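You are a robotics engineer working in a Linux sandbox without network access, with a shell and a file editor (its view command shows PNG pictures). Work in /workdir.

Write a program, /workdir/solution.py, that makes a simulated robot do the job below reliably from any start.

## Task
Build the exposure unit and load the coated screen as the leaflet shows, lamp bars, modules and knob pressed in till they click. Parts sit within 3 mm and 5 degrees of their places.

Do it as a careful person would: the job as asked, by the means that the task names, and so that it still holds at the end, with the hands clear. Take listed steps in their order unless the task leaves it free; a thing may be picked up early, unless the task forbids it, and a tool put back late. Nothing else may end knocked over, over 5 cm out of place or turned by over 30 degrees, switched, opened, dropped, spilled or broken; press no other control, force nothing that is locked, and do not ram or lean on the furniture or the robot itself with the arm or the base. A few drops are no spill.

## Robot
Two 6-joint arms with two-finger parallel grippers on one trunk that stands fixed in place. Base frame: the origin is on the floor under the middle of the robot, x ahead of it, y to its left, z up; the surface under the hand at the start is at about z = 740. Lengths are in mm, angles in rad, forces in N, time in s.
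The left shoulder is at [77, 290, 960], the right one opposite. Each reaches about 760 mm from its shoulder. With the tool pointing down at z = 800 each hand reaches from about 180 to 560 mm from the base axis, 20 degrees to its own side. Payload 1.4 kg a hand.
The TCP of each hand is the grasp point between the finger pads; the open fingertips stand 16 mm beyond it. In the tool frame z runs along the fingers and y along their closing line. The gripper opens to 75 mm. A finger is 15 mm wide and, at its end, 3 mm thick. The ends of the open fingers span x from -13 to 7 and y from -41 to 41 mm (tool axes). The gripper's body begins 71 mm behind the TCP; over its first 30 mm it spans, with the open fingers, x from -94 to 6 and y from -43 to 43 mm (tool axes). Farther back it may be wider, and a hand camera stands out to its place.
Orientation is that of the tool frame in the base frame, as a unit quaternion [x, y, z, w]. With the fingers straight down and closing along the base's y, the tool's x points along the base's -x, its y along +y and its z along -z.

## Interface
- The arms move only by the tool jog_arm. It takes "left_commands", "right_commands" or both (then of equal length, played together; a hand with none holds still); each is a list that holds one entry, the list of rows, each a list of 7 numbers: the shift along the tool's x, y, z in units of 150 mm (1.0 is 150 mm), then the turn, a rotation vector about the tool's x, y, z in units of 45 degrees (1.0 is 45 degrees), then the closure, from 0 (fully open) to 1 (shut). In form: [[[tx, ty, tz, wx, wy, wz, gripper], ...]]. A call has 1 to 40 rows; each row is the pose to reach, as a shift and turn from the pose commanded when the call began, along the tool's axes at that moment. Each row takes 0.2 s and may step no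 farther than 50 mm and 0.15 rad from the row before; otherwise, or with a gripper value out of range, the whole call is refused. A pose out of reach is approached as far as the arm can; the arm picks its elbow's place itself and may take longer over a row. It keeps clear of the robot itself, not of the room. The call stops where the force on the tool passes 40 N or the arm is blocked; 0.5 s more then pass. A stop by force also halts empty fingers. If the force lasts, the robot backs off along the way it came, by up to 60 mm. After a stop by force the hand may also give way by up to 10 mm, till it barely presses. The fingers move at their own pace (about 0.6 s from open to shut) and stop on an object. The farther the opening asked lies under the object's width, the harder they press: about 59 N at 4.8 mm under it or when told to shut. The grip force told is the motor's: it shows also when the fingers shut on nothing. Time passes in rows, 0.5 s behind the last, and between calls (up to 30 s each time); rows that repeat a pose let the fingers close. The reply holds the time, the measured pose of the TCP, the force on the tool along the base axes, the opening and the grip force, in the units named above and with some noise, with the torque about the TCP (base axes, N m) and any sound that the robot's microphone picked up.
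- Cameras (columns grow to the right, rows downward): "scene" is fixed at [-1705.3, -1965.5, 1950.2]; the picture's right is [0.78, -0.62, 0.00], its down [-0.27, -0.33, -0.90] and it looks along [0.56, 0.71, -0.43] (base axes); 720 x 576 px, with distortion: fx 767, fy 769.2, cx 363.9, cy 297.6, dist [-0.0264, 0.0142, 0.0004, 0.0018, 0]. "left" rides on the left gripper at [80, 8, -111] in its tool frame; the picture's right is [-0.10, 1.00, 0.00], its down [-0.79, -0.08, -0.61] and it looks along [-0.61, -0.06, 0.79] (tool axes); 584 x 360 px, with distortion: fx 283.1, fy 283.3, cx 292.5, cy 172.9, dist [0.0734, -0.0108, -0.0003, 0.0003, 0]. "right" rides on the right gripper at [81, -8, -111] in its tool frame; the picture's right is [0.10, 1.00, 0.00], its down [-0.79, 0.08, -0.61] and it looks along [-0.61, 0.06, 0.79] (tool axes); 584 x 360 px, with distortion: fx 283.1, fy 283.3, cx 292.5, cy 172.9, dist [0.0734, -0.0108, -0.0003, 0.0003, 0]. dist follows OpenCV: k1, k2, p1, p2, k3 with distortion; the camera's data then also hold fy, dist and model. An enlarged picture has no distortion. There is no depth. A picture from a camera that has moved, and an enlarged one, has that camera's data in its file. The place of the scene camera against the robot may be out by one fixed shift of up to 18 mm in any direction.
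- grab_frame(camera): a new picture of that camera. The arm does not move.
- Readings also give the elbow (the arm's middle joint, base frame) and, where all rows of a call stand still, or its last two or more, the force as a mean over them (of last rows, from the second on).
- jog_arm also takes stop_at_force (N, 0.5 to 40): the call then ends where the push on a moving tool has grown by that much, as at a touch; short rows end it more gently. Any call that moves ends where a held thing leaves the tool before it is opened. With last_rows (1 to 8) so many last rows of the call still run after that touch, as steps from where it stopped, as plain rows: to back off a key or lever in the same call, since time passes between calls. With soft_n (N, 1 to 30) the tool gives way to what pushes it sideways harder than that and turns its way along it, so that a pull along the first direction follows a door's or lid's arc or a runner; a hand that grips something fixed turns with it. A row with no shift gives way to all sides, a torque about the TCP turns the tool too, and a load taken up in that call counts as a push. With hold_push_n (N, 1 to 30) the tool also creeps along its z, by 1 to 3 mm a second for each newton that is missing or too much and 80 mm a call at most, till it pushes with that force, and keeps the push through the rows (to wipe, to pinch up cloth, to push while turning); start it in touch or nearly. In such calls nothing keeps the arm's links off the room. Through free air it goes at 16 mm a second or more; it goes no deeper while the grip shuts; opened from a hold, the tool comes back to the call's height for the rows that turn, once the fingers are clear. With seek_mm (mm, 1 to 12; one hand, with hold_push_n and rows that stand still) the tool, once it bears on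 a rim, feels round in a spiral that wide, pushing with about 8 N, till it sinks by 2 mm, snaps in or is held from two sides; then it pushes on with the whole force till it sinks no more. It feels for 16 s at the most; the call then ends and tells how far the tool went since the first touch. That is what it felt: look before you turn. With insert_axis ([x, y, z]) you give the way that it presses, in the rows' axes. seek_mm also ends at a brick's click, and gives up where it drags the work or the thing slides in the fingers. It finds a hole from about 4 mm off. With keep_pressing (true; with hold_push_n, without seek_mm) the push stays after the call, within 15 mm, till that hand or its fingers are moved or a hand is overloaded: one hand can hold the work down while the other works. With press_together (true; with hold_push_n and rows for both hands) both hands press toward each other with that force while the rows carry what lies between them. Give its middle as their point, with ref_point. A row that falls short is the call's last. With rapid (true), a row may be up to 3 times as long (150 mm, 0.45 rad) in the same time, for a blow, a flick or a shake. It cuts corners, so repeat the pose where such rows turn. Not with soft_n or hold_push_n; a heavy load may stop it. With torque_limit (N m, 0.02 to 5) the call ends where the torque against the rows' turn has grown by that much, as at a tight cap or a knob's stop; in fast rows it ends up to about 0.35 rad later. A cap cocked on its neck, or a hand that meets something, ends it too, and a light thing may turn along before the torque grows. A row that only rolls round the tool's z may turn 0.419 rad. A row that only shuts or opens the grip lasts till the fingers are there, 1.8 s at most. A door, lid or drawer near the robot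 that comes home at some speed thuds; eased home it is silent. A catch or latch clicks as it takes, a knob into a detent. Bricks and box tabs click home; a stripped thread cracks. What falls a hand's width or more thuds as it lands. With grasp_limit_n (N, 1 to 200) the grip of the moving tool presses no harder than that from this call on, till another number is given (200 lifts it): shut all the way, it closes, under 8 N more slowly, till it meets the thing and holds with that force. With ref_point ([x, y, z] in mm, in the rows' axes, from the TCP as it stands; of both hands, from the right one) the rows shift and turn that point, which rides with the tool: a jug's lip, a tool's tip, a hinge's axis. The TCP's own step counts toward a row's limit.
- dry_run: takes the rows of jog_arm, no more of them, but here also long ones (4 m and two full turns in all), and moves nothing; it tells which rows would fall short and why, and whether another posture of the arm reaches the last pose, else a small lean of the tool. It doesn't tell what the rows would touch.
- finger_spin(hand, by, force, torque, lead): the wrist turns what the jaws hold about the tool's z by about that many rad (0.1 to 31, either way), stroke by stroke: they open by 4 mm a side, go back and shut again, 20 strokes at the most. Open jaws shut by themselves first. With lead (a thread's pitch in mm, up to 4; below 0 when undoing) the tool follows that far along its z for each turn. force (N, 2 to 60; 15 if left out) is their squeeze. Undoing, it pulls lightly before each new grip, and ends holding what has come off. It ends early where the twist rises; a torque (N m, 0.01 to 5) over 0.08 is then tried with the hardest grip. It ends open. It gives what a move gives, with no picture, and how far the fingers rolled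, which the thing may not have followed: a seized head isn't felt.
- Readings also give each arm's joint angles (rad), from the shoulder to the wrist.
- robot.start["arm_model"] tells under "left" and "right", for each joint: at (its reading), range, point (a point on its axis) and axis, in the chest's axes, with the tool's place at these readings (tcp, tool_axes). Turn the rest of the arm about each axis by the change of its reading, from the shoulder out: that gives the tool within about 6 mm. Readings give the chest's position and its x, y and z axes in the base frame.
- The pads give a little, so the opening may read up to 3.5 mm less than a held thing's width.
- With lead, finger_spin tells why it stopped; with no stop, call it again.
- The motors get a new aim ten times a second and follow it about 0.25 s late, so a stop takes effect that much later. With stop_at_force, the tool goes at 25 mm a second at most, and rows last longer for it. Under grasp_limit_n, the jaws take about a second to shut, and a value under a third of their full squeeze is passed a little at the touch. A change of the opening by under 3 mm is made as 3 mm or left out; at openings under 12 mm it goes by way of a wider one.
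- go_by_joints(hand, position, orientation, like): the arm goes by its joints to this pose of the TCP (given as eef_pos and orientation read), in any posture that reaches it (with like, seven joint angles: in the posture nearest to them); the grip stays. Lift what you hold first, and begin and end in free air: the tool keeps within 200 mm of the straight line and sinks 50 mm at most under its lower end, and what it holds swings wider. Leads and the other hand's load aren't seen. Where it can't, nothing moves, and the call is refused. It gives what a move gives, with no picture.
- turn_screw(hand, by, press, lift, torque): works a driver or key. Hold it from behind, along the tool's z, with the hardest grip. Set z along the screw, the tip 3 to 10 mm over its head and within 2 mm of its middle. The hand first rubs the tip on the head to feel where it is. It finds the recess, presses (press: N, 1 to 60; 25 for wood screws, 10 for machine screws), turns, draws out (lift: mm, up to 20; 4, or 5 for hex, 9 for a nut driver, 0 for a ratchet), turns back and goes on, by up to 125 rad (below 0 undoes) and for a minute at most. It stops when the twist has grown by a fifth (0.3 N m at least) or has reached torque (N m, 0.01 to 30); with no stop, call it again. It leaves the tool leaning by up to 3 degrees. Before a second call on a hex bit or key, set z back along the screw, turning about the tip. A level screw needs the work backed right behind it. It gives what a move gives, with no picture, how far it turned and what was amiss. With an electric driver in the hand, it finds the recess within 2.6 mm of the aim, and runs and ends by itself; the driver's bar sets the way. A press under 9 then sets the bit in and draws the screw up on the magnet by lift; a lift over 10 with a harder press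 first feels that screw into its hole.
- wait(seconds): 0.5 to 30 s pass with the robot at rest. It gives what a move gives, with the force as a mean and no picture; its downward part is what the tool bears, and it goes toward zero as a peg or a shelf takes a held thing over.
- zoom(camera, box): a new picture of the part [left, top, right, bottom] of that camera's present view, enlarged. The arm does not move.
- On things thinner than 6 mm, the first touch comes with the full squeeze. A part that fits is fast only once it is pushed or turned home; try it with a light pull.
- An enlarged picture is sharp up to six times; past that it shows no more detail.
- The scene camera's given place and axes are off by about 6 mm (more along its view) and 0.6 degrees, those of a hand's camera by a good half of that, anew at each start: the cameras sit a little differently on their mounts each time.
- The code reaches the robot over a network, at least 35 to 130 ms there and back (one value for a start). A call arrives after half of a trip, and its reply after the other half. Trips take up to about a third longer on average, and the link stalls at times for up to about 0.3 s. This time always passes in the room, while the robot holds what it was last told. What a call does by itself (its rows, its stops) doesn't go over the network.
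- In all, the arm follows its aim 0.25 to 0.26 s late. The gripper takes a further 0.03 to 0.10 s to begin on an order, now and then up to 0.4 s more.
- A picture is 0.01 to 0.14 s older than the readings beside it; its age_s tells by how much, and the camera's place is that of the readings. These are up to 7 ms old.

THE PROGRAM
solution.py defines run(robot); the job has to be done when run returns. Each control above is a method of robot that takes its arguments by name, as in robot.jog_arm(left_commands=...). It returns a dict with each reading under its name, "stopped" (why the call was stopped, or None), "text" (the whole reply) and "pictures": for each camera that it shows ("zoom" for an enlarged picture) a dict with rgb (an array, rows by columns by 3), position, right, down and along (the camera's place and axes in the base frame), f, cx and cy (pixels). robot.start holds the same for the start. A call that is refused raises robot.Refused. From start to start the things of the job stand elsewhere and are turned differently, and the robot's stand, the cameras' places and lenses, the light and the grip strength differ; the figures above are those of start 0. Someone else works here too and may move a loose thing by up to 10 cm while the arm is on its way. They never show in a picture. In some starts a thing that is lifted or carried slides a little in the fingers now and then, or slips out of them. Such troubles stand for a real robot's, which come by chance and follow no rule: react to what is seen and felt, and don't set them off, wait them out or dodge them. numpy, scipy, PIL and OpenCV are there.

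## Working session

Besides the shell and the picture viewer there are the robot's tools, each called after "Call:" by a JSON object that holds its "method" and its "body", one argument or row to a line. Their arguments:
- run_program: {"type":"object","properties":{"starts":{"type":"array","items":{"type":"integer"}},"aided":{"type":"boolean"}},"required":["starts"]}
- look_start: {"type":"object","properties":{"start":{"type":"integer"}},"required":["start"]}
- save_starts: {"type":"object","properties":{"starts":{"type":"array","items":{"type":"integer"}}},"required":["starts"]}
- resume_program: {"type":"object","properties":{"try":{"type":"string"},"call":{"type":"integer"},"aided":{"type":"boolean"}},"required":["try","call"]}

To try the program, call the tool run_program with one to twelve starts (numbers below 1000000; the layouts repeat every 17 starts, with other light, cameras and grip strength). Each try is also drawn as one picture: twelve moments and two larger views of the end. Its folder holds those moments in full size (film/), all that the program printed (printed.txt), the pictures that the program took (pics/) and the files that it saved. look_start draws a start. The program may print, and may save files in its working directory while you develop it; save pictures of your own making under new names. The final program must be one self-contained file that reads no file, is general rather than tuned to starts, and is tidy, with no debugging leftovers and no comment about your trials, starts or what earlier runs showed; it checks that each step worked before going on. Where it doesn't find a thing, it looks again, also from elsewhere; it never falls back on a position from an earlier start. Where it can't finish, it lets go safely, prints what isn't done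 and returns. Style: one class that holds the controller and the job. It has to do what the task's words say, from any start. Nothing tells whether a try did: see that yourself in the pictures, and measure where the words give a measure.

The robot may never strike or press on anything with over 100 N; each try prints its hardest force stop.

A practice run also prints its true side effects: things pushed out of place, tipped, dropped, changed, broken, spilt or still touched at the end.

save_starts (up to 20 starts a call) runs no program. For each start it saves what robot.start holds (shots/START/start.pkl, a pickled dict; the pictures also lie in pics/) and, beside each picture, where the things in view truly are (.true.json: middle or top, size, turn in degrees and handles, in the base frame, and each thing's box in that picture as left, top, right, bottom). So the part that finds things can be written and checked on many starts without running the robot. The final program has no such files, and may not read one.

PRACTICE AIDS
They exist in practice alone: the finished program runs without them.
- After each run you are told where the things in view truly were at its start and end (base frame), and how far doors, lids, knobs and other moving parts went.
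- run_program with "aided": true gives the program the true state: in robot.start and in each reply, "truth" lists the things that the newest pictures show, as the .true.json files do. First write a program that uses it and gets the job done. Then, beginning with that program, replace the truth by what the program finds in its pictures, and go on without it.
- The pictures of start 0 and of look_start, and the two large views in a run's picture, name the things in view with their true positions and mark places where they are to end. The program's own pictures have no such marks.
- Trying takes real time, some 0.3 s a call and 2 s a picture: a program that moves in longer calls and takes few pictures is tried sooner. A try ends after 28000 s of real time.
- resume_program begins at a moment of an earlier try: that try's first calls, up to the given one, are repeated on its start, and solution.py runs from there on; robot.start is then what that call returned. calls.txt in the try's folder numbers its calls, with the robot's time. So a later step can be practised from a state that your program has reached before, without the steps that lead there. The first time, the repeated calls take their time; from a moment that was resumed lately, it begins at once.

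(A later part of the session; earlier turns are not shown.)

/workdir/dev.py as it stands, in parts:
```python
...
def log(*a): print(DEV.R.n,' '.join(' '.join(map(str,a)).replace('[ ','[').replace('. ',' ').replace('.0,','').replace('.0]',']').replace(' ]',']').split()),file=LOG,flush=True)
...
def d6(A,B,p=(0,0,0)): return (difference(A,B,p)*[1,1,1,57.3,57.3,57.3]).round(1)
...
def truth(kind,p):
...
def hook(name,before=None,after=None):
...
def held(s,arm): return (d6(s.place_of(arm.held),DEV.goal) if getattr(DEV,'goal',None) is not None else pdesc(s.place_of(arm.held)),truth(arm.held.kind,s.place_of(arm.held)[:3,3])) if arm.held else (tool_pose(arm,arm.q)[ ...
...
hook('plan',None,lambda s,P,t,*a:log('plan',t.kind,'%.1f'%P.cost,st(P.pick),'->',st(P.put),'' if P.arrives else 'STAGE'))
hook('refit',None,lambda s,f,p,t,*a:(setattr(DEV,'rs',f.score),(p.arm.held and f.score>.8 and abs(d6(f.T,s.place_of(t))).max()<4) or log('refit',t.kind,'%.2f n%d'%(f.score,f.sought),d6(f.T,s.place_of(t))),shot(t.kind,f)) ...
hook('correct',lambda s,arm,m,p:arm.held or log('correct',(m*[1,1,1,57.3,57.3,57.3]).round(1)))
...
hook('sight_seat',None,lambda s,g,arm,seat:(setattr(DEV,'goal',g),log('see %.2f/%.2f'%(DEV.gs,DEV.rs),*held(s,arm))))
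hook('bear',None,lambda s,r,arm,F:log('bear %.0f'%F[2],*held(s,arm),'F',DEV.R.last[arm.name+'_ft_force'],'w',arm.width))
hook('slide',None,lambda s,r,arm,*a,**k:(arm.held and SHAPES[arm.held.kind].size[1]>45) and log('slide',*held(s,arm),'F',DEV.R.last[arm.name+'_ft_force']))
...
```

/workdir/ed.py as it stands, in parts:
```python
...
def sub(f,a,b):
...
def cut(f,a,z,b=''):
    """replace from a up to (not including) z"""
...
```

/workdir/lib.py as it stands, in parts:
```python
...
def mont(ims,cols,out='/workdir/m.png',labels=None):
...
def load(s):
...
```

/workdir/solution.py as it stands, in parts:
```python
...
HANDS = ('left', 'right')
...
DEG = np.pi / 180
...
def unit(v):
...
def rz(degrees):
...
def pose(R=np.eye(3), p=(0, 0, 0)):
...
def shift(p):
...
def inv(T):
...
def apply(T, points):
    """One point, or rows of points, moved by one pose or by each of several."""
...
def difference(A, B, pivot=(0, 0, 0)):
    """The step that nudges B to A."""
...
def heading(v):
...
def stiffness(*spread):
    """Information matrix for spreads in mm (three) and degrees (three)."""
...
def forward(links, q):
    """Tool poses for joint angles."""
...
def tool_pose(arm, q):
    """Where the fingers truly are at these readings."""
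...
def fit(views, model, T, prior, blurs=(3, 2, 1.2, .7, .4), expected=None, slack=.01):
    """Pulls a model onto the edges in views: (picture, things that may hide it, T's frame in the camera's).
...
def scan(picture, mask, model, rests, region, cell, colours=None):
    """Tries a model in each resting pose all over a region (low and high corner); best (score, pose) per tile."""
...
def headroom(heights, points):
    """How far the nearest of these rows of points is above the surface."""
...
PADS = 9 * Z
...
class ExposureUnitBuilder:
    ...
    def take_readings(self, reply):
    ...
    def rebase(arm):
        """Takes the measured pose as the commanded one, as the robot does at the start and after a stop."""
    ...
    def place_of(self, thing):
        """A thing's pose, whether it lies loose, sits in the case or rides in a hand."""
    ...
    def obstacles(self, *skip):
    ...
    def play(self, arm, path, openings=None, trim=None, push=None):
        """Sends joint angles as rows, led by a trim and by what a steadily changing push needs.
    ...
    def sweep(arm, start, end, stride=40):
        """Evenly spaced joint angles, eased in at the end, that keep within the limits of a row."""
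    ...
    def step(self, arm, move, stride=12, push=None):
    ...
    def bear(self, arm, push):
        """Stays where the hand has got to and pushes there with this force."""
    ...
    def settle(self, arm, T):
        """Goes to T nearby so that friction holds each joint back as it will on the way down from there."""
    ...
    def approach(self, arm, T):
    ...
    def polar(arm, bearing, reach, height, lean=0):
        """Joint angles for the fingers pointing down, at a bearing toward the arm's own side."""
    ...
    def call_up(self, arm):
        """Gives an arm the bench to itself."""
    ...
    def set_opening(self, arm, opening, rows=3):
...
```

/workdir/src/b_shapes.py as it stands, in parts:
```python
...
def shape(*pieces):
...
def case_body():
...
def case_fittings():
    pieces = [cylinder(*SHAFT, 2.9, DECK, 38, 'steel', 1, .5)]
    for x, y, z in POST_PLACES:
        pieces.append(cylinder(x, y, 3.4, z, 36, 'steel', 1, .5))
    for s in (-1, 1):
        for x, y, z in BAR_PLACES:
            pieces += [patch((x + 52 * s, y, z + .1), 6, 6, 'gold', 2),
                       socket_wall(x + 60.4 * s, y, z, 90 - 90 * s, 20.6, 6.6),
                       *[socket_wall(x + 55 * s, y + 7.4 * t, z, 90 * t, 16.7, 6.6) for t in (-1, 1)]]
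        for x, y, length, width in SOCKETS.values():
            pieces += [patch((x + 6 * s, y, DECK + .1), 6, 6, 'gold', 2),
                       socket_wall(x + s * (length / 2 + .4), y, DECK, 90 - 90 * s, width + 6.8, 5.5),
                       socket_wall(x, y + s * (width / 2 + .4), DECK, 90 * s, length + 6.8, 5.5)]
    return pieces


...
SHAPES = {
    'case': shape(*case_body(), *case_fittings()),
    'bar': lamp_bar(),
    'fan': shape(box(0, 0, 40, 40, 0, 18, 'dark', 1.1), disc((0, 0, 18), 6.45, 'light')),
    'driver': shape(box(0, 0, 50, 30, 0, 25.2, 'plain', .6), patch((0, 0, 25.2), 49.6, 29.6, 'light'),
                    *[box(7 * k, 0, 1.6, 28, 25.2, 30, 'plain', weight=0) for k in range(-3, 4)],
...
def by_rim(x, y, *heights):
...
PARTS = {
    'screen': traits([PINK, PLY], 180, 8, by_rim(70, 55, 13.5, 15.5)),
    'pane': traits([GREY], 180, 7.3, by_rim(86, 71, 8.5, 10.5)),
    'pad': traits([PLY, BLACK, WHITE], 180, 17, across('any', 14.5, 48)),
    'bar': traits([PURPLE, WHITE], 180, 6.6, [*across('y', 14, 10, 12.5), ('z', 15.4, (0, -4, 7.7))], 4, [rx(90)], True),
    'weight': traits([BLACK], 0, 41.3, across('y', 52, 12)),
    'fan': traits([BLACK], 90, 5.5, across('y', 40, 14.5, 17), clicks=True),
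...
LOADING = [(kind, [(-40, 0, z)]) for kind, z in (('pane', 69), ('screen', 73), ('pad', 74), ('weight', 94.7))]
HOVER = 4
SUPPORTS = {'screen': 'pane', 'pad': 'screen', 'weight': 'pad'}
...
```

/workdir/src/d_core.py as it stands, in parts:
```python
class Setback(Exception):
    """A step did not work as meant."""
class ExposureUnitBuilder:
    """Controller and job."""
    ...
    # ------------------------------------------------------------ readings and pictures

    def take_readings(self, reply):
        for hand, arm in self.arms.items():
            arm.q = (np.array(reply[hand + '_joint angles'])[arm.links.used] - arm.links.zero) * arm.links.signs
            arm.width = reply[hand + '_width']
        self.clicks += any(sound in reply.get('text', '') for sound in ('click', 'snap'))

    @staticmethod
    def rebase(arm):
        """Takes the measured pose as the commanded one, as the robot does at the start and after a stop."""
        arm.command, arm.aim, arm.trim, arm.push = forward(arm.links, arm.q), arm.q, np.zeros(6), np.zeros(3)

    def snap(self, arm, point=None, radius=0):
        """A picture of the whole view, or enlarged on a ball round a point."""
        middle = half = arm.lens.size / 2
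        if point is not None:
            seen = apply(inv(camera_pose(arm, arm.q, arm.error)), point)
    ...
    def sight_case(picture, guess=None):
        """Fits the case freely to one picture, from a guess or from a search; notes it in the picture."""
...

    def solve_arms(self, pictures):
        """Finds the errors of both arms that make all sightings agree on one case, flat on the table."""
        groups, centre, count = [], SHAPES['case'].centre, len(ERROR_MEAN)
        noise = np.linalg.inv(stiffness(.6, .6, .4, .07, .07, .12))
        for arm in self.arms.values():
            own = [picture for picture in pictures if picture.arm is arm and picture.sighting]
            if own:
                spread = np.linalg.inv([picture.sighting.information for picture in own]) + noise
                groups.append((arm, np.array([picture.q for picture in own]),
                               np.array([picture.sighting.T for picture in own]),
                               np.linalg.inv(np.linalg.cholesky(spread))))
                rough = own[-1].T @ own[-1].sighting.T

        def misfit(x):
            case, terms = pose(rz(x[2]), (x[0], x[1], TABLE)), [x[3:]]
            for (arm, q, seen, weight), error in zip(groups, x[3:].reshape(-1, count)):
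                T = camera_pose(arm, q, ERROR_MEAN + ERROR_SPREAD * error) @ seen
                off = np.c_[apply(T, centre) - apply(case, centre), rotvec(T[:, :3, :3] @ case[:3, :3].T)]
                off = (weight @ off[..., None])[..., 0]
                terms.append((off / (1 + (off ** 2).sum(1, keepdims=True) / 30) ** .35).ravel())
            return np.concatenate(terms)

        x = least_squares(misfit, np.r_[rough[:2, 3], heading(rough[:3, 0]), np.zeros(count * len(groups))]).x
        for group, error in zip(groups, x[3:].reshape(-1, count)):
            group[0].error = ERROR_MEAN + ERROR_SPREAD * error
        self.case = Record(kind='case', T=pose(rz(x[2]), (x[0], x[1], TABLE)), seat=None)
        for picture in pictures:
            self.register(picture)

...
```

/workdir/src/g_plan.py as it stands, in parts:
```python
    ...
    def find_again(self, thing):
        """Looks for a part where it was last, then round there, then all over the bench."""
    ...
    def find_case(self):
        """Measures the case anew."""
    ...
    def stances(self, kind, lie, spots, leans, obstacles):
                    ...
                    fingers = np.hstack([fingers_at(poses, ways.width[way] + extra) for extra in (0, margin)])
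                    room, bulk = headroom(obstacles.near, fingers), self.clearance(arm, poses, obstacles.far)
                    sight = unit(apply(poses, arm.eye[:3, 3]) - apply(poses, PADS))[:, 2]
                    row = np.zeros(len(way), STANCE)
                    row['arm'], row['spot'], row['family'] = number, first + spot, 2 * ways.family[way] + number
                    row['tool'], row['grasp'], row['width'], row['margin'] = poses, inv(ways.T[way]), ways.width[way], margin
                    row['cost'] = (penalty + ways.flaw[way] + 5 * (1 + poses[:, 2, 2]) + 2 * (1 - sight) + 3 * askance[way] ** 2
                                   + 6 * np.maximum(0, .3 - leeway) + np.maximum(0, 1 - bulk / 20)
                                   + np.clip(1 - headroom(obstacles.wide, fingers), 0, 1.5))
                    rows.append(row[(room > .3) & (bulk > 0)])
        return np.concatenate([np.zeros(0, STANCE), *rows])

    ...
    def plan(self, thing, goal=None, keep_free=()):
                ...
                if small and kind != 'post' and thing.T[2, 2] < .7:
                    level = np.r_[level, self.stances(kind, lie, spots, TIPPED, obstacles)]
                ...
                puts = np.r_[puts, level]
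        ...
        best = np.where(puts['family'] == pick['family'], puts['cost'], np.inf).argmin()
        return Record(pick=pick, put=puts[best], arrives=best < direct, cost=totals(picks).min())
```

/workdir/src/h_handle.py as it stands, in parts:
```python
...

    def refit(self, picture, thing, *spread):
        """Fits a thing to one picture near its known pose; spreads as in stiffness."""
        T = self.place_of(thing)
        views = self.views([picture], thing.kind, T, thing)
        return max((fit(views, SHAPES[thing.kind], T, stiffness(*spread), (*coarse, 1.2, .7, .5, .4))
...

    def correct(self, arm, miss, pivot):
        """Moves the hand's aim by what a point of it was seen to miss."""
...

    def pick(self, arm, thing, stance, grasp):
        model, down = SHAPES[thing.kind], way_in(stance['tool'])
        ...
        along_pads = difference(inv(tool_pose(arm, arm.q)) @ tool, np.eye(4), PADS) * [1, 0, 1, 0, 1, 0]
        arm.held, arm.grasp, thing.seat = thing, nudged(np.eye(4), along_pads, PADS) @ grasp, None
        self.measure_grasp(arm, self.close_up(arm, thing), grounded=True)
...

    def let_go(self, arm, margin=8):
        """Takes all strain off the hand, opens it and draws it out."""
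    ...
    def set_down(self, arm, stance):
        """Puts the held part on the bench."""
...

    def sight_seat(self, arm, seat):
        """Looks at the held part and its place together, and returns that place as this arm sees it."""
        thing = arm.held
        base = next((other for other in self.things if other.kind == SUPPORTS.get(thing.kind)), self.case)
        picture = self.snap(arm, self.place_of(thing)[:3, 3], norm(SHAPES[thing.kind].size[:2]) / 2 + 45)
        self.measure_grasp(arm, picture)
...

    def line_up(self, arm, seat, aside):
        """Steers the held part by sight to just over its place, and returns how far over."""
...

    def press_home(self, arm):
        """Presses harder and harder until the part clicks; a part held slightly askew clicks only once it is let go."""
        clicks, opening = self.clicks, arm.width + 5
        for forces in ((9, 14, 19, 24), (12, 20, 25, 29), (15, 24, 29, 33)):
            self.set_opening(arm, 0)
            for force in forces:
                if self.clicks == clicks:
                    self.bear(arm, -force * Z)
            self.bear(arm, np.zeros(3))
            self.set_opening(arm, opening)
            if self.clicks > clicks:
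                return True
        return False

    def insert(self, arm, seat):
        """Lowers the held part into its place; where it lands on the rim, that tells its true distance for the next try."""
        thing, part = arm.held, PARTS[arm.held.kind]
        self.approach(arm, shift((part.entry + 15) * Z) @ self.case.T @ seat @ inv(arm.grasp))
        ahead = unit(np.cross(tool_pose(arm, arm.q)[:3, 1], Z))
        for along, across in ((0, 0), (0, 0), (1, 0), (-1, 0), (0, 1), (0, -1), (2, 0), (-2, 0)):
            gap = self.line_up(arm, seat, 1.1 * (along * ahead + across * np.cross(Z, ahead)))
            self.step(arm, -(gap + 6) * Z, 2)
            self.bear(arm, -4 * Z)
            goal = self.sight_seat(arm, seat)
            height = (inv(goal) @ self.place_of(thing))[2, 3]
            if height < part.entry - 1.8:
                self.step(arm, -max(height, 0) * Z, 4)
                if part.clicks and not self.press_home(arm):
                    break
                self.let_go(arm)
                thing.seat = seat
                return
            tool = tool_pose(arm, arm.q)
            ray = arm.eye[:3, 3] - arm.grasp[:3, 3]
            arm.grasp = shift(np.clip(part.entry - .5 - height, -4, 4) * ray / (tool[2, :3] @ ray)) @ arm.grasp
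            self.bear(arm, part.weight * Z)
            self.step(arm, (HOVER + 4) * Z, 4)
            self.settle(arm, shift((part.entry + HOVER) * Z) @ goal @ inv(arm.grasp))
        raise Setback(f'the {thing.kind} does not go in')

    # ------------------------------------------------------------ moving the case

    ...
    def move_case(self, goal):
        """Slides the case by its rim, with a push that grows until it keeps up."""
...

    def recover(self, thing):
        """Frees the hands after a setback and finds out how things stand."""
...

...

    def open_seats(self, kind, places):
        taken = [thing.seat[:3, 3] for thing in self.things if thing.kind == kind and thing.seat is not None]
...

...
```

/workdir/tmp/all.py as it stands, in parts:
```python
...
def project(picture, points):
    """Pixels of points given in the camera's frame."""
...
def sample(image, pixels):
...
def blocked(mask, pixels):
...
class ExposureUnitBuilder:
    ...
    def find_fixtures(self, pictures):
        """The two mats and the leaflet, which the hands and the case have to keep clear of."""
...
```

View /workdir/m.png

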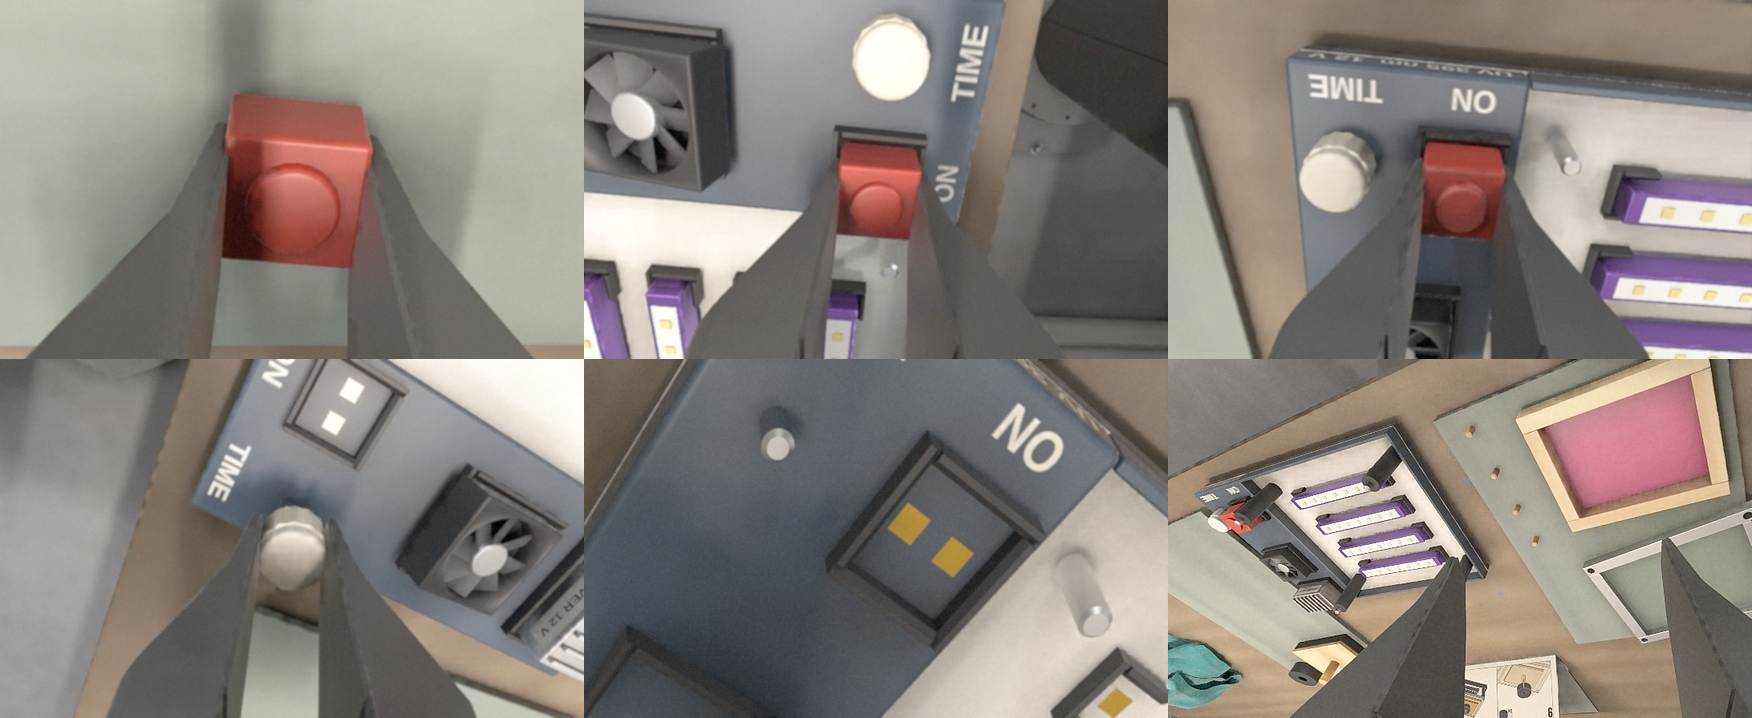

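```bash
cd /workdir
python3 - <<'P'
from ed import *
cut('d_core.py',"    @staticmethod\n    def sight_case","    def solve_arms",'''    def sight_case(self, picture, guess=None):
        """Fits the case freely to one picture, from a guess or from a search; notes it in the picture."""
        if guess is None:
            turns, region = pose(rz(np.arange(0, 360, 5))), np.array([[250, -250], [720, 450]])
        else:
            turns, region = pose(rz(heading(guess[:3, 0]) + np.arange(-8, 9, 4))), guess[:2, 3] + [[-80], [80]]
        picture.sighting = None
        for _, T in scan(picture, picture.mask, shape(*case_body()), turns, region, 6)[:3]:
            hiders = [(SHAPES[thing.kind], inv(T @ thing.seat) @ picture.T) for thing in self.things if thing.seat is not None]
            found = fit([(picture, hiders, inv(picture.T))], SHAPES['case'], T, stiffness(30, 30, 30, 6, 6, 10),
                        (10, 7, 5, 3, 2, 1.2, .7, .4))
            if found.score > (.62 if hiders else .75) and found.share > (.15 if hiders else .28):
                picture.sighting = Record(T=inv(picture.T) @ found.T, information=found.information)
                return found.T
        return None

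''')
sub('b_shapes.py',"DECK + .1), 6, 6, 'gold', 2)","DECK + .1), 6, 6, 'plain', 2)")
sub('b_shapes.py',"by_rim(70, 55, 13.5, 15.5))","by_rim(70, 55, 13.5, 15.5), weight=.8)")
sub('b_shapes.py',"by_rim(86, 71, 8.5, 10.5))","by_rim(86, 71, 8.5, 10.5), weight=2)")
sub('b_shapes.py',"across('any', 14.5, 48))","across('any', 14.5, 48), weight=.8)")
sub('b_shapes.py',"across('y', 52, 12))","across('y', 52, 12), weight=3)")
sub('g_plan.py',"+ np.clip(1 - headroom(obstacles.wide, fingers), 0, 1.5))","+ np.clip(1 - headroom(obstacles.wide, fingers), 0, 1.5) + .4 * np.maximum(0, 3 - room))")
cut('h_handle.py',"    def press_home","    # ------------------------------------------------------------ moving the case",'''    def press_home(self, arm):
        """Presses harder and harder until the part clicks; a part held slightly askew clicks only once it is let go."""
        clicks, opening = self.clicks, arm.width + 5
        for again, forces in enumerate(((14, 18, 22, 26), (12, 20, 25, 29), (15, 24, 29, 33))):
            if again:
                self.step(arm, 3 * Z)
                self.set_opening(arm, 0)
            for force in forces:
                if self.clicks == clicks:
                    self.bear(arm, -force * Z)
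            self.bear(arm, -4 * Z)
            self.bear(arm, np.zeros(3))
            self.set_opening(arm, opening)
            if self.clicks > clicks:
                return True
        return False

    def insert(self, arm, seat):
        """Lowers the held part into its place; where it lands on the rim, that tells its true distance for the next try."""
        thing, part, clicks = arm.held, PARTS[arm.held.kind], self.clicks
        self.approach(arm, shift((part.entry + 15) * Z) @ self.case.T @ seat @ inv(arm.grasp))
        ahead = unit(np.cross(tool_pose(arm, arm.q)[:3, 1], Z))
        for along, across in ((0, 0), (0, 0), (1, 0), (-1, 0), (0, 1), (0, -1), (2, 0), (-2, 0)):
            gap = self.line_up(arm, seat, 1.1 * (along * ahead + across * np.cross(Z, ahead)))
            self.step(arm, -(gap + 7) * Z, 2)
            self.bear(arm, -4 * Z if part.weight < .5 else -Z)
            if part.clicks:
                self.bear(arm, -9 * Z)
            goal = self.sight_seat(arm, seat)
            *aside, height = (inv(goal) @ self.place_of(thing))[:3, 3]
            if height < part.entry - 1.8 or part.clicks and (self.clicks > clicks or height < part.entry and norm(aside) < .8):
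                self.step(arm, -max(height, 0) * Z, 4)
                home = not part.clicks or self.clicks > clicks or self.press_home(arm)
                self.let_go(arm)
                if not home:
                    raise Setback(f'the {thing.kind} does not click')
                thing.seat = seat
                return
            tool = tool_pose(arm, arm.q)
            ray = arm.eye[:3, 3] - arm.grasp[:3, 3]
            arm.grasp = shift(np.clip(part.entry - .5 - height, -4, 4) * ray / (tool[2, :3] @ ray)) @ arm.grasp
            self.bear(arm, part.weight * Z)
            self.step(arm, (HOVER + 4) * Z, 4)
            self.settle(arm, shift((part.entry + HOVER) * Z) @ goal @ inv(arm.grasp))
        raise Setback(f'the {thing.kind} does not go in')

    def check_seated(self, arm, thing):
        """Looks whether a part that has been let go sits in its place."""
        picture = self.snap(arm, self.place_of(thing)[:3, 3], norm(SHAPES[thing.kind].size) / 2 + 45)
        base = self.support_of(thing)
        goal = self.refit(picture, base, 5, 5, 1, .3, .3, 2).T @ inv(self.place_of(base)) @ self.place_of(thing)
        spread = (3, 3, 3, 2, 2, 3) if SHAPES[thing.kind].size[0] > 100 else (.5, .5, 5, 1, 1, 1)
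        found = self.refit(picture, thing, *spread, guess=goal)
        off = difference(found.T, goal, SHAPES[thing.kind].centre)
        if found.score < .5 or norm(off[:2]) > 3 or off[2] > 3.5 or norm(off[3:5]) > 3 * DEG:
            thing.T, thing.seat = found.T, None
            raise Setback(f'the {thing.kind} does not sit in its place')

''')
sub('h_handle.py',"""    def refit(self, picture, thing, *spread):
        \"\"\"Fits a thing to one picture near its known pose; spreads as in stiffness.\"\"\"
        T = self.place_of(thing)
""","""    def refit(self, picture, thing, *spread, guess=None):
        \"\"\"Fits a thing to one picture near its known pose; spreads as in stiffness.\"\"\"
        T = self.place_of(thing) if guess is None else guess
""")
sub('h_handle.py',"""        thing = arm.held
        base = next((other for other in self.things if other.kind == SUPPORTS.get(thing.kind)), self.case)
""","""        thing, base = arm.held, self.support_of(arm.held)
""")
sub('h_handle.py',"    def sight_seat(self","""    def support_of(self, thing):
        return next((other for other in self.things if other.kind == SUPPORTS.get(thing.kind)), self.case)

    def sight_seat(self""")
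sub('h_handle.py',"def pick(self, arm, thing, stance, grasp):","def pick(self, arm, thing, stance):")
sub('h_handle.py',"along_pads, PADS) @ grasp, None","along_pads, PADS) @ stance['grasp'], None")
sub('g_plan.py',"        return Record(pick=pick, put=puts[best]","        pick['grasp'] = puts[best]['grasp']\n        return Record(pick=pick, put=puts[best]")
cut('h_handle.py',"    def recover(self","    def open_seats",'''    def free_hand(self, arm, stance=None):
        """Puts what the hand still holds back where it took it, and opens the fingers."""
        if arm.held and arm.opening < 3:
            self.set_opening(arm, 0, 1)
        if arm.held and arm.opening < 3 and arm.width > 6 and stance is not None:
            self.step(arm, 25 * Z, 5, PARTS[arm.held.kind].weight * Z)
            self.set_down(arm, stance)
        elif arm.held or arm.opening < 3:
            self.let_go(arm, 14)

    def recover(self, thing, stance):
        """Frees the hands after a setback and finds out how things stand."""
        for arm in self.arms.values():
            self.free_hand(arm, stance)
        self.find_case()
        if thing and thing.seat is None:
            self.find_again(thing)

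    def attempt(self, things, seats, keep_free=()):
        """Takes the handiest of some parts one hop toward the handiest of some seats, or out of the way."""
        thing, seat = things[0], seats[0] if seats else None
        plan = self.plan(thing, None if seat is None else self.case.T @ seat, keep_free)
        arm = self.arms[HANDS[plan.pick['arm']]]
        try:
            self.pick(arm, thing, plan.pick)
            if plan.arrives:
                self.insert(arm, seat)
                self.check_seated(arm, thing)
            else:
                self.set_down(arm, plan.put)
                self.find_again(thing)
        except Setback as setback:
            print(f'Setback: {setback}.')
            self.recover(thing, plan.pick)

''')
sub('/workdir/dev.py',"hook('refit',None,lambda s,f,p,t,*a:","hook('refit',None,lambda s,f,p,t,*a,guess=None:")
sub('/workdir/dev.py',"f.score>.8 and","f.score>.65 and")
sub('/workdir/dev.py',"'%.2f n%d'%(f.score,f.sought),d6(f.T,s.place_of(t)))","'%.2f n%d'%(f.score,f.sought),d6(f.T,s.place_of(t) if guess is None else guess,SHAPES[t.kind].centre),'' if guess is None else 'CHECK '+truth(t.kind,guess[:3,3]))")
sub('/workdir/dev.py',"'F',DEV.R.last[arm.name+'_ft_force'],'w',arm.width))","'F',DEV.R.last[arm.name+'_ft_force'][2]))")
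P
cat > x3.py <<'P'
def xjob(B):
    def chk(s,arm,t,f=ExposureUnitBuilder.check_seated):
        seat=t.seat
        try:f(s,arm,t)
        except Setback:t.seat=seat
    ExposureUnitBuilder.check_seated=chk
    for kind,dz in(('switch',6),('fan',0)):
        t=[t for t in B.things if t.kind==kind][0];seat=t.seat;t.T=shift(dz*Z)@B.place_of(t);t.seat=None
        P=B.plan(t,B.case.T@seat);arm=B.arms[HANDS[P.pick['arm']]]
        B.call_up(arm);arm.opening=P.pick['width']+12;B.approach(arm,shift(20*Z)@P.pick['tool'])
        f=B.refit(B.snap(arm,t.T[:3,3],70),B.case,5,5,1,.3,.3,2);B.correct(arm,difference(shift(20*Z)@f.T@inv(B.case.T)@P.pick['tool'],tool_pose(arm,arm.q),PADS),PADS)
        B.step(arm,-20*Z,6);B.set_opening(arm,0);arm.held=t;arm.grasp=P.put['grasp'];arm.point=apply(arm.grasp,SHAPES[kind].centre)
        for F in(4,6,9,11):B.bear(arm,-F*Z)
        log('PRESS',B.press_home(arm));B.let_go(arm);t.seat=seat;B.check_seated(arm,t)
    B.move_case(shift(70*X)@B.case.T)
    for k,p in LOADING:
        for _ in range(3):
            L=[t for t in B.things if t.kind==k and t.seat is None]
            if L:B.attempt(L,[shift(p[0])])
P
./mk.sh 020_start3 815 'xjob(B)'; cat x3.py >> solution.py
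```

```text
UNDEFINED {'xjob'}
```

Call:
{"method": "resume_program", "body": {
  "try": "020_start3",
  "call": 815,
  "aided": true
}}

```text
start 3: the program ran to its end; ended at 1519 s after 169 calls; force stops 0; side effects: none; picture: runs/021_start3/film.png
truly, at the start (base frame, mm): exposure unit case middle [482.0, 48.0, 759.0], turned -94.0 degrees; corner post middle [387.0, 280.0, 780.0], turned 60.0 degrees; corner post middle [436.0, 266.0, 780.0], turned -89.0 degrees; corner post middle [314.0, 384.0, 771.0], turned -28.0 degrees; corner post middle [316.0, 233.0, 771.0], turned 72.0 degrees; framed glass pane middle [587.0, 412.0, 755.0], turned -79.0 degrees; coated screen middle [408.0, 393.0, 758.0], turned -89.0 degrees; pressure pad middle [623.0, -194.0, 780.0], turned -89.0 degrees; ring weight middle [658.0, -320.0, 760.0], turned -12.0 degrees; lamp bar middle [538.0, -196.0, 757.0], turned -89.0 degrees; lamp bar middle [338.0, -146.0, 757.0], turned 103.0 degrees; lamp bar middle [450.0, -198.0, 757.0], turned -89.0 degrees; lamp bar middle [406.0, -198.0, 757.0], turned -89.0 degrees; lamp driver middle [337.0, -379.0, 764.0], turned -176.0 degrees; cooling fan middle [481.0, -293.0, 758.0], turned -179.0 degrees; switch module middle [554.0, -330.0, 760.0], turned -94.0 degrees
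truly, at the end (base frame, mm): exposure unit case middle [478.0, 52.0, 759.0], turned -95.0 degrees; corner post middle [560.0, 172.0, 784.0], turned 74.0 degrees; corner post middle [418.0, 184.0, 783.0], turned 88.0 degrees; corner post middle [545.0, 1.0, 783.0], turned 144.0 degrees; corner post middle [403.0, 12.0, 783.0], turned -27.0 degrees; framed glass pane middle [481.0, 91.0, 813.0], turned -95.0 degrees; coated screen middle [479.0, 92.0, 819.0], turned 85.0 degrees; pressure pad middle [476.0, 90.0, 843.0], turned -95.0 degrees; ring weight middle [475.0, 90.0, 845.0], turned -28.0 degrees; lamp driver middle [538.0, -53.0, 781.0], turned -94.0 degrees; cooling fan middle [482.0, -48.0, 775.0], turned 85.0 degrees; switch module middle [410.0, -24.0, 778.0], turned -5.0 degrees; timer knob middle [406.0, -64.0, 776.0], turned -172.0 degrees; parts board middle [503.0, 359.0, 750.0], turned -89.0 degrees; exposure unit leaflet middle [804.0, -19.0, 873.0], turned -89.0 degrees; parts board middle [504.0, -251.0, 744.0], turned -89.0 degrees
```

```bash
cd /workdir; cat runs/021_start3/log.txt | cut -c1-110 | head -130
```

```text
815 plan switch 1.7 l@[344 -29 799] tilt0 ask0 m16 -> l@[344 -29 793] tilt0 ask0 m8
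819 refit case 0.84 n258 [-1.4 -0.3 -0.8 -0 0 -0.4]
819 correct [-1.1 0.4 -1.5 0.3 0.1 -0.3]
823 bear -4 [341.7 -27.6 770] y176.6 T0.2 true [341 -28 784] y-3 T0 F 4.2
824 bear -6 [341.1 -28.3 769.6] y176.5 T0.1 true [341 -28 783] y-3 T0 F 6.6
825 bear -9 [340.5 -28.2 769.1] y176.5 T0.1 true [341 -28 783] y-3 T0 F 8.3
826 bear -11 [340.2 -29.2 768.5] y176.4 T0.5 true [340 -27 782] y-3 T1 F 10.1
827 bear -14 [340.4 -28.4 766.9] y176.4 T0.6 true [340 -27 782] y-3 T1 F 14.1
828 bear -18 [339.4 -28.6 765.8] y176.3 T0.6 true [340 -27 781] y-3 T1 F 17.4
829 >> ['heard: snap']
829 bear -22 [340.8 -27.7 762.5] y176.4 T0.9 true [340 -27 778] y-3 T1 F 22.9
830 bear -4 [341.8 -28.1 764.9] y176.4 T1.2 true [340 -27 778] y-3 T1 F 3.7
831 bear 0 [342.1 -27.9 765] y176.4 T1.4 true [340 -27 778] y-3 T1 F 0.4
832 PRESS True
833 bear 0 [340.8 -26.1 763.9] y176.4 T1.1 true [340 -27 778] y-3 T1 F 0.2
836 refit case 0.89 n212 [-1.7 -0.9 0.5 -0.3 -0 -0.2]
836 refit switch 1.00 n75 [-0.3 -0.3 0.3 -2.4 -0.4 -0.4] CHECK true [340 -27 778] y-3 T1
836 plan fan 1.2 r@[417 -49 793] tilt7 ask0 m16 -> r@[417 -49 793] tilt7 ask0 m8
842 refit case 0.83 n417 [-0.6 -1.6 0.9 -0.1 0 -0.2]
842 correct [-1.8 -0.4 0.4 -0.2 0.4 -0.3]
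846 bear -4 [415.1 -52.2 767.3] y176.8 T0.4 true [413 -50 776] y87 T0 F 3.5
847 bear -6 [415 -51.7 766.5] y176.9 T0.3 true [413 -50 776] y87 T0 F 4.8
848 bear -9 [415.5 -52 766] y176.8 T0.4 true [413 -50 776] y87 T0 F 9.1
849 bear -11 [415.8 -52.3 766] y176.8 T0.4 true [413 -50 776] y87 T0 F 10.3
850 bear -14 [414.8 -52.1 765.1] y176.8 T0.5 true [413 -50 776] y87 T0 F 14.0
851 >> ['heard: snap']
851 bear -18 [415.5 -51.9 764] y176.8 T0.5 true [413 -50 775] y87 T0 F 16.8
852 bear -4 [416.7 -53.3 766.1] y176.8 T0.3 true [413 -50 775] y87 T0 F 3.4
853 bear 0 [416.3 -54.4 766.5] y176.9 T0.4 true [413 -50 775] y87 T0 F 0.0
854 PRESS True
855 bear 0 [416.4 -54.3 767] y176.9 T0.4 true [413 -50 775] y87 T0 F 0.4
858 refit case 0.87 n432 [-0.4 -3.3 1.2 -0.1 0.2 -0.3]
858 refit fan 0.67 n94 [0.1 -2 4.8 2.2 -0.4 1.6] CHECK true [413 -50 775] y87 T0
858 -- state
858 move_case [410.3 50 740] y-93.1 T0.0 -> [480.3 50 740] y-93.1 T0.0
862 case [411.5 47.3 740] y-93.6 T0.0 true [407 51 759] y-93 T0
866 refit case 0.95 n350 [-2.3 2.6 -0.9 0 -0 0.3]
866 correct [-3.6 1.2 -5.2 -0 0.2 0.3]
880 bear 0 [386.71 45.04 771.03] F 1.1
884 case [480.1 50.8 740] y-94.9 T0.0 true [478 52 759] y-95 T0
884 -- state
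884 plan pane 1.0 l@[521 394 769] tilt7 ask0 m16 -> l@[413 96 828] tilt7 ask0 m8
887 refit pane 0.87 n171 [0.3 3 -0.2 -0.2 -0.3 0.4]
887 correct [1.5 1.1 0.4 -0.2 -0.2 0.3]
891 grasp 0.87 n85 [-3.2 -0.3 -0.4 -0.7 1.3 0.1]
892 slide [590.4 408.2 752.7] y-79.5 T1.4 true [585 412 756] y-79 T0 F [0.7, -0.1, -3.4]
893 slide [587 409.1 777.2] y-79.4 T1.5 true [581 412 780] y-79 T2 F [8 -0.2, -4.9]
893 picked pane w 13.6 sag [-4.8 1.1 -11 0.2 1.6 0.2]
893 insert
896 grasp 0.97 n91 [3 0.1 0.4 0.7 -1.1 -0.2]
896 see 0.97/0.92 [-4.7 4.4 18 -1.5 1.7 -0.1] true [477 96 832] y-95 T2
898 see 1.00/0.90 [0.2 -0.3 10 0.2 0.3 0.1] true [482 91 824] y-95 T1
899 slide [0.5 -0.5 1.9 0.2 0.2 0.1] true [482 91 816] y-95 T1 F [0.4, 0.3, -1.6]
900 bear -1 [-0.4 -0.7 -1.4 -0.1 0.3 0.2] true [482 91 813] y-94 T0 F -1.0
901 see 1.00/0.93 [0.6 -0.9 -1.1 0 0.1 0.4] true [482 91 813] y-94 T0
902 slide [0.5 -2 -1 -0.1 -0 0.4] true [482 91 813] y-94 T0 F [-0.6, -0.5, 0.5]
903 bear 0 [0.9 -1.1 -1 -0.1 -0 0.5] true [482 91 813] y-94 T0 F 0.0
906 refit case 0.86 n345 [0.7 0.8 0.9 0.3 0.1 0.1]
906 refit pane 0.98 n170 [-0.2 -0.4 -1.3 -0.3 -0.2 0.3] CHECK true [482 91 813] y-95 T0
906 -- state
906 plan screen 2.6 l@[468 392 774] tilt0 ask0 m16 -> l@[429 95 838] tilt0 ask0 m8
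910 refit screen 0.99 n139 [-0.2 -0.1 -0.1 -0 -0.1 0.1]
910 correct [0.2 -0.3 -0.5 0.1 0.1 0.2]
914 grasp 0.99 n116 [-0 -0 -0 -0 -0 0.1]
915 slide [408.3 390.2 753.3] y90.9 T1.0 true [404 392 761] y-89 T1 F [0.2, 0 -2.7]
916 slide [409.4 389.9 782] y90.7 T0.9 true [405 393 790] y-89 T1 F [-4.9, -1.3, -1.6]
916 picked screen w 13.1 sag [-3 0 -7.4 0 0.7 -0]
916 insert
920 see 0.99/1.00 [-1.7 1 22.6 -0.1 0.1 -0.3] true [481 93 844] y85 T0
922 see 0.99/1.00 [0.6 -0 12.5 -0 0 0] true [483 92 833] y85 T0
923 slide [-0.3 -0.5 1.9 -0.1 -0 -0] true [482 92 822] y85 T0 F [0.1, -1.2, -0.2]
924 bear -1 [-2.8 -0.4 -1.3 -0.2 0.5 -0] true [480 92 820] y85 T1 F 0.4
925 see 0.99/0.98 [-2.1 0.7 -0.4 -0 0.4 -0] true [480 92 820] y85 T1
926 slide [-2.5 1 -0.4 0 0.5 -0] true [480 92 820] y85 T1 F [0.2, 0 0.4]
927 bear 0 [-2.1 0.7 -0.4 -0 0.4 -0] true [480 92 820] y85 T1 F -1.4
930 refit pane 0.99 n97 [0.9 -1.2 -0.4 -0.3 -0.1 0.2]
930 refit screen 0.99 n138 [-2.1 1 -1 -0 -0.1 0.2] CHECK true [480 92 819] y85 T0
930 -- state
930 plan pad 7.1 r@[621 -202 805] tilt37 ask0 m16 -> r@[479 87 869] tilt37 ask0 m8
935 refit pad 0.95 n117 [0.2 0.7 0.8 0.8 -1 0.5]
935 correct [-1.9 3 -0 1.1 -0.7 0.4]
939 grasp 0.91 n121 [0.7 0.1 -0.3 -0.1 0.5 0.2]
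940 slide [622.8 -196.7 752] y-88.4 T0.8 true [621 -192 780] y-89 T0 F [3.2, 0.5, -2.7]
941 slide [621.5 -196.8 780.4] y-88.3 T0.6 true [620 -192 808] y-88 T1 F [3.8, 0.6, -1.6]
941 picked pad w 14.0 sag [-0.4 -1.4 -7.6 -0.1 0.3 0.3]
941 insert
944 see 0.89/0.95 [3.8 1.7 33.6 0.3 -0.5 -2.4] true [484 93 877] y-95 T1
946 see 0.84/0.94 [-2 -1.1 24 -0 0.3 2.5] true [479 93 865] y-93 T1
948 see 0.83/0.94 [1.1 -2.1 21.9 0.2 -0 1.9] true [482 93 863] y-94 T1
950 see 0.84/0.97 [-0.8 -0.2 22.4 -0.2 0 0.1] true [480 94 863] y-95 T1
951 slide [-2 -0.6 7.4 -0.5 0.2 0.1] true [479 94 848] y-95 T1 F [-2.3, -2.2, 0.8]
952 bear -1 [-4.5 -1.8 5.4 -0.9 0.5 0.3] true [478 92 845] y-95 T2 F 1.2
953 see 0.96/0.97 [-4.3 -1.8 3.7 -1.2 0.1 -0.3] true [478 92 845] y-95 T2
954 slide [-1.9 -2.6 2.6 -1.1 -0 -0.5] true [479 93 845] y-95 T2 F [1 1.1, 1]
955 bear 0 [-1.1 -3.5 3.2 -0.9 -0.2 -0.6] true [478 93 844] y-95 T2 F -0.1
958 refit screen 0.97 n84 [0.9 -0.8 -0.8 -0.1 -0.2 -0.5]
958 refit pad 0.98 n103 [-2 -1.8 0.4 0.9 -1 0.4] CHECK true [478 92 843] y-95 T0
958 -- state
958 plan weight 7.1 r@[656 -327 769] tilt37 ask0 m16 -> r@[478 90 854] tilt37 ask0 m8
961 refit weight 1.00 n86 [-0 1.6 0.8 0 -0.1 -2.7]
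961 correct [-2.1 1.3 -0.5 0.1 0.1 -2.7]
965 grasp 0.98 n74 [0.3 0.1 -0.2 0 -0.3 -0.1]
966 slide [658.2 -321.8 752.5] y-77.1 T0.2 true [655 -320 761] y-11 T1 F [7.6, -1.7, -3.7]
967 slide [659.5 -322.7 777.7] y-77.1 T0.2 true [657 -320 786] y-11 T1 F [4.3, -0.3, -5]
967 picked weight w 51.4 sag [0 -0.5 -8.8 -0 0.4 0.4]
967 insert
970 see 1.00/0.96 [2.1 -0.5 55.1 -0.3 -0.4 0.1] true [480 92 900] y-29 T0
972 see 1.00/0.96 [2.1 0.2 46.9 0.2 0.3 -0.4] true [479 92 892] y-29 T1
974 see 0.99/0.94 [-0.9 -1.1 43.6 0 0.7 0] true [476 90 888] y-28 T1
976 see 0.97/0.97 [0.9 0.2 46 0.1 0 0.1] true [478 92 891] y-28 T0
977 slide [2 0.6 35.7 0.2 -0.1 -0] true [478 93 880] y-28 T0 F [4.6, 5.2, -0.7]
978 bear -1 [-1.7 -2.3 24 -0.5 1 -0] true [475 90 869] y-28 T1 F -1.2
979 refit pad 0.95 n74 [-6 -2.5 1.2 0 -0.2 0.2]
979 see 1.00/0.95 [0.4 -0.3 23.7 -0.4 0.9 0.2] true [475 90 868] y-28 T1
980 slide [1.2 -1.6 2.3 -0.2 0.8 0.1] true [475 90 848] y-28 T1 F [2.7, 2.3, -1.8]
981 bear 0 [1.6 -2.9 -1.8 -0.4 0.9 -0.1] true [475 90 845] y-28 T1 F -0.7
984 refit pad 0.73 n84 [1.6 -2.4 -2.3 0.4 -0.1 0.2]
984 refit weight 0.70 n41 [-0.5 -0.8 0.5 -0.6 0.6 0.2] CHECK true [475 90 845] y-28 T0
984 end; cpu 8
```

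```bash
cd /workdir
cat > x4.py <<'P'
def xjob(B):
    arm=B.arms['right'];R=B.robot
    def show(t):log(t,d6(forward(arm.links,arm.q),arm.command),((arm.q-arm.aim)*1000).round())
    def hop():
        for a in((10,300,930),(0,350,900)):
            g=B.polar(arm,*a);B.play(arm,[*B.sweep(arm,arm.aim,g),g])
        show('hop')
    hop();hop()
    r=R.dry_run(right_commands=[[[0,0,0,0,0,0,0],[-9,0,0,0,0,0,0]]])
    for k in(dict(stop_at_force=.5),dict(torque_limit=.02)):
        r=R.jog_arm(right_commands=[[[0,.05*i,0,0,0,.05*i,0] for i in range(1,12)]],**k);B.take_readings(r);B.rebase(arm);hop()
        T=arm.command
        r=R.go_by_joints(hand='right',position=T[:3,3].tolist(),orientation=Rotation.from_matrix(T[:3,:3]).as_quat().tolist(),like=R.last['right_joint angles']);B.take_readings(r);show('gbj');hop()
JOB=xjob
P
./mk.sh; cat x4.py >> solution.py
```

```text
(no output)
```

Call:
{"method": "run_program", "body": {
  "starts": [3],
  "aided": true
}}

```text
start 3: the program ran to its end; ended at 27 s after 17 calls; force stops 0; side effects: none; picture: runs/022_start3/film.png
truly, at the start (base frame, mm): exposure unit case middle [482.0, 48.0, 759.0], turned -94.0 degrees; corner post middle [387.0, 280.0, 780.0], turned 60.0 degrees; corner post middle [436.0, 266.0, 780.0], turned -89.0 degrees; corner post middle [314.0, 384.0, 771.0], turned -28.0 degrees; corner post middle [316.0, 233.0, 771.0], turned 72.0 degrees; framed glass pane middle [587.0, 412.0, 755.0], turned -79.0 degrees; coated screen middle [408.0, 393.0, 758.0], turned -89.0 degrees; pressure pad middle [623.0, -194.0, 780.0], turned -89.0 degrees; ring weight middle [658.0, -320.0, 760.0], turned -12.0 degrees; lamp bar middle [538.0, -196.0, 757.0], turned -89.0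 degrees; lamp bar middle [338.0, -146.0, 757.0], turned 103.0 degrees; lamp bar middle [450.0, -198.0, 757.0], turned -89.0 degrees; lamp bar middle [406.0, -198.0, 757.0], turned -89.0 degrees; lamp driver middle [337.0, -379.0, 764.0], turned -176.0 degrees; cooling fan middle [481.0, -293.0, 758.0], turned -179.0 degrees; switch module middle [554.0, -330.0, 760.0], turned -94.0 degrees
truly, at the end (base frame, mm): exposure unit case middle [482.0, 48.0, 759.0], turned -94.0 degrees; corner post middle [387.0, 280.0, 780.0], turned 60.0 degrees; corner post middle [436.0, 266.0, 780.0], turned -89.0 degrees; corner post middle [314.0, 384.0, 771.0], turned -28.0 degrees; corner post middle [316.0, 233.0, 771.0], turned 72.0 degrees; framed glass pane middle [587.0, 412.0, 755.0], turned -79.0 degrees; coated screen middle [408.0, 393.0, 758.0], turned -89.0 degrees; pressure pad middle [623.0, -194.0, 780.0], turned -89.0 degrees; ring weight middle [658.0, -320.0, 760.0], turned -12.0 degrees; lamp bar middle [538.0, -196.0, 757.0], turned -89.0 degrees; lamp bar middle [338.0, -146.0, 757.0], turned 103.0 degrees; lamp bar middle [450.0, -198.0, 757.0], turned -89.0 degrees; lamp bar middle [406.0, -198.0, 757.0], turned -89.0 degrees; lamp driver middle [337.0, -379.0, 764.0], turned -176.0 degrees; cooling fan middle [481.0, -293.0, 758.0], turned -179.0 degrees; switch module middle [554.0, -330.0, 760.0], turned -94.0 degrees
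```

```bash
cd /workdir; cat runs/022_start3/log.txt | cut -c1-400 | head -40
```

```text
2 hop [-2.3 -3 -1.1 0.1 0.1 -0.3] [-9 -6 13 -5 2 3.]
4 hop [-2.6 -1.5 1.3 0.1 -0.1 -0.2] [-5 -13 13 -2 2 2.]
6 >> ["stopped in row 1 (right hand): the force on the tool changed by as much as was asked; the commanded pose now lies on the row's line, as far along as the tool got"]
8 hop [0.2 -0.5 -0.6 -0.2 0.2 0] [-0 4 -4 3 -3 0.]
9 gbj [-0.3 -0.7 -0.5 -0 0.3 -0.1] [-2 4 -4 5 -0 0.]
11 hop [-3.1 -0.4 1.2 0.1 0.2 -0.1] [-2 -10 10 3 2 0.]
14 hop [-3.5 -3.2 1.9 -0 0.2 -0.5] [-9 -12 10 5 -0 0.]
15 gbj [-1.4 -1.7 0.8 -0 0.2 -0.4] [-5 -3 1 5 -0 -2.]
17 hop [-3.2 -1.9 0.6 0.2 0.1 -0.3] [-7 -12 15 -2 4 2.]
17 end; cpu 0
```

```bash
cd /workdir && cat > t11.py <<'P'
from lib import *
ims=[];L=[]
for s in (0,1,5,6,7,9,13,14,15,16):
    B,P,tr=load(s)
    try:B.find_fixtures([p for p in P if p.focal<300])
    except Setback as e:print(s,e);continue
    m=max([f for f in B.fixtures if f.kind=='mat'],key=lambda f:f.T[1,3]);print(s,[(f.kind,f.T[:2,3].round(),heading(f.T[:3,0]).round()) for f in B.fixtures])
    g=np.moveaxis(np.indices((110,380)),0,-1)[...,::-1]+[-190,-140.];G=apply(m.T,np.dstack([g,np.full((110,380),9)]).reshape(-1,3)).reshape(110,380,3)
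    V=[]
    for p in P:
        seen=apply(inv(p.T),G);px=project(p,seen);b=blocked(p.mask,px)|(seen[...,2]<30);V.append((b.mean()+.001*norm(p.T[:3,3]-G[55,190]),sample(p.rgb,px)[...,::-1]))
    V.sort(key=lambda v:v[0]);ims+=[v[1] for v in V[:2]];L+=[s,s]
mont(ims,4,labels=L)
P
python3 t11.py
```

```text
0 the work mats are not in view
1 the work mats are not in view
5 the work mats are not in view
6 the work mats are not in view
7 the work mats are not in view
9 the work mats are not in view
13 the work mats are not in view
14 the work mats are not in view
15 the work mats are not in view
16 the work mats are not in viewTraceback (most recent call last):
  File "/workdir/t11.py", line 13, in <module>
    mont(ims,4,labels=L)
    ~~~~^^^^^^^^^^^^^^^^
  File "/workdir/lib.py", line 17, in mont
    h=max(i.shape[0] for i in ims);w=max(i.shape[1] for i in ims)
ValueError: max() iterable argument is empty
```

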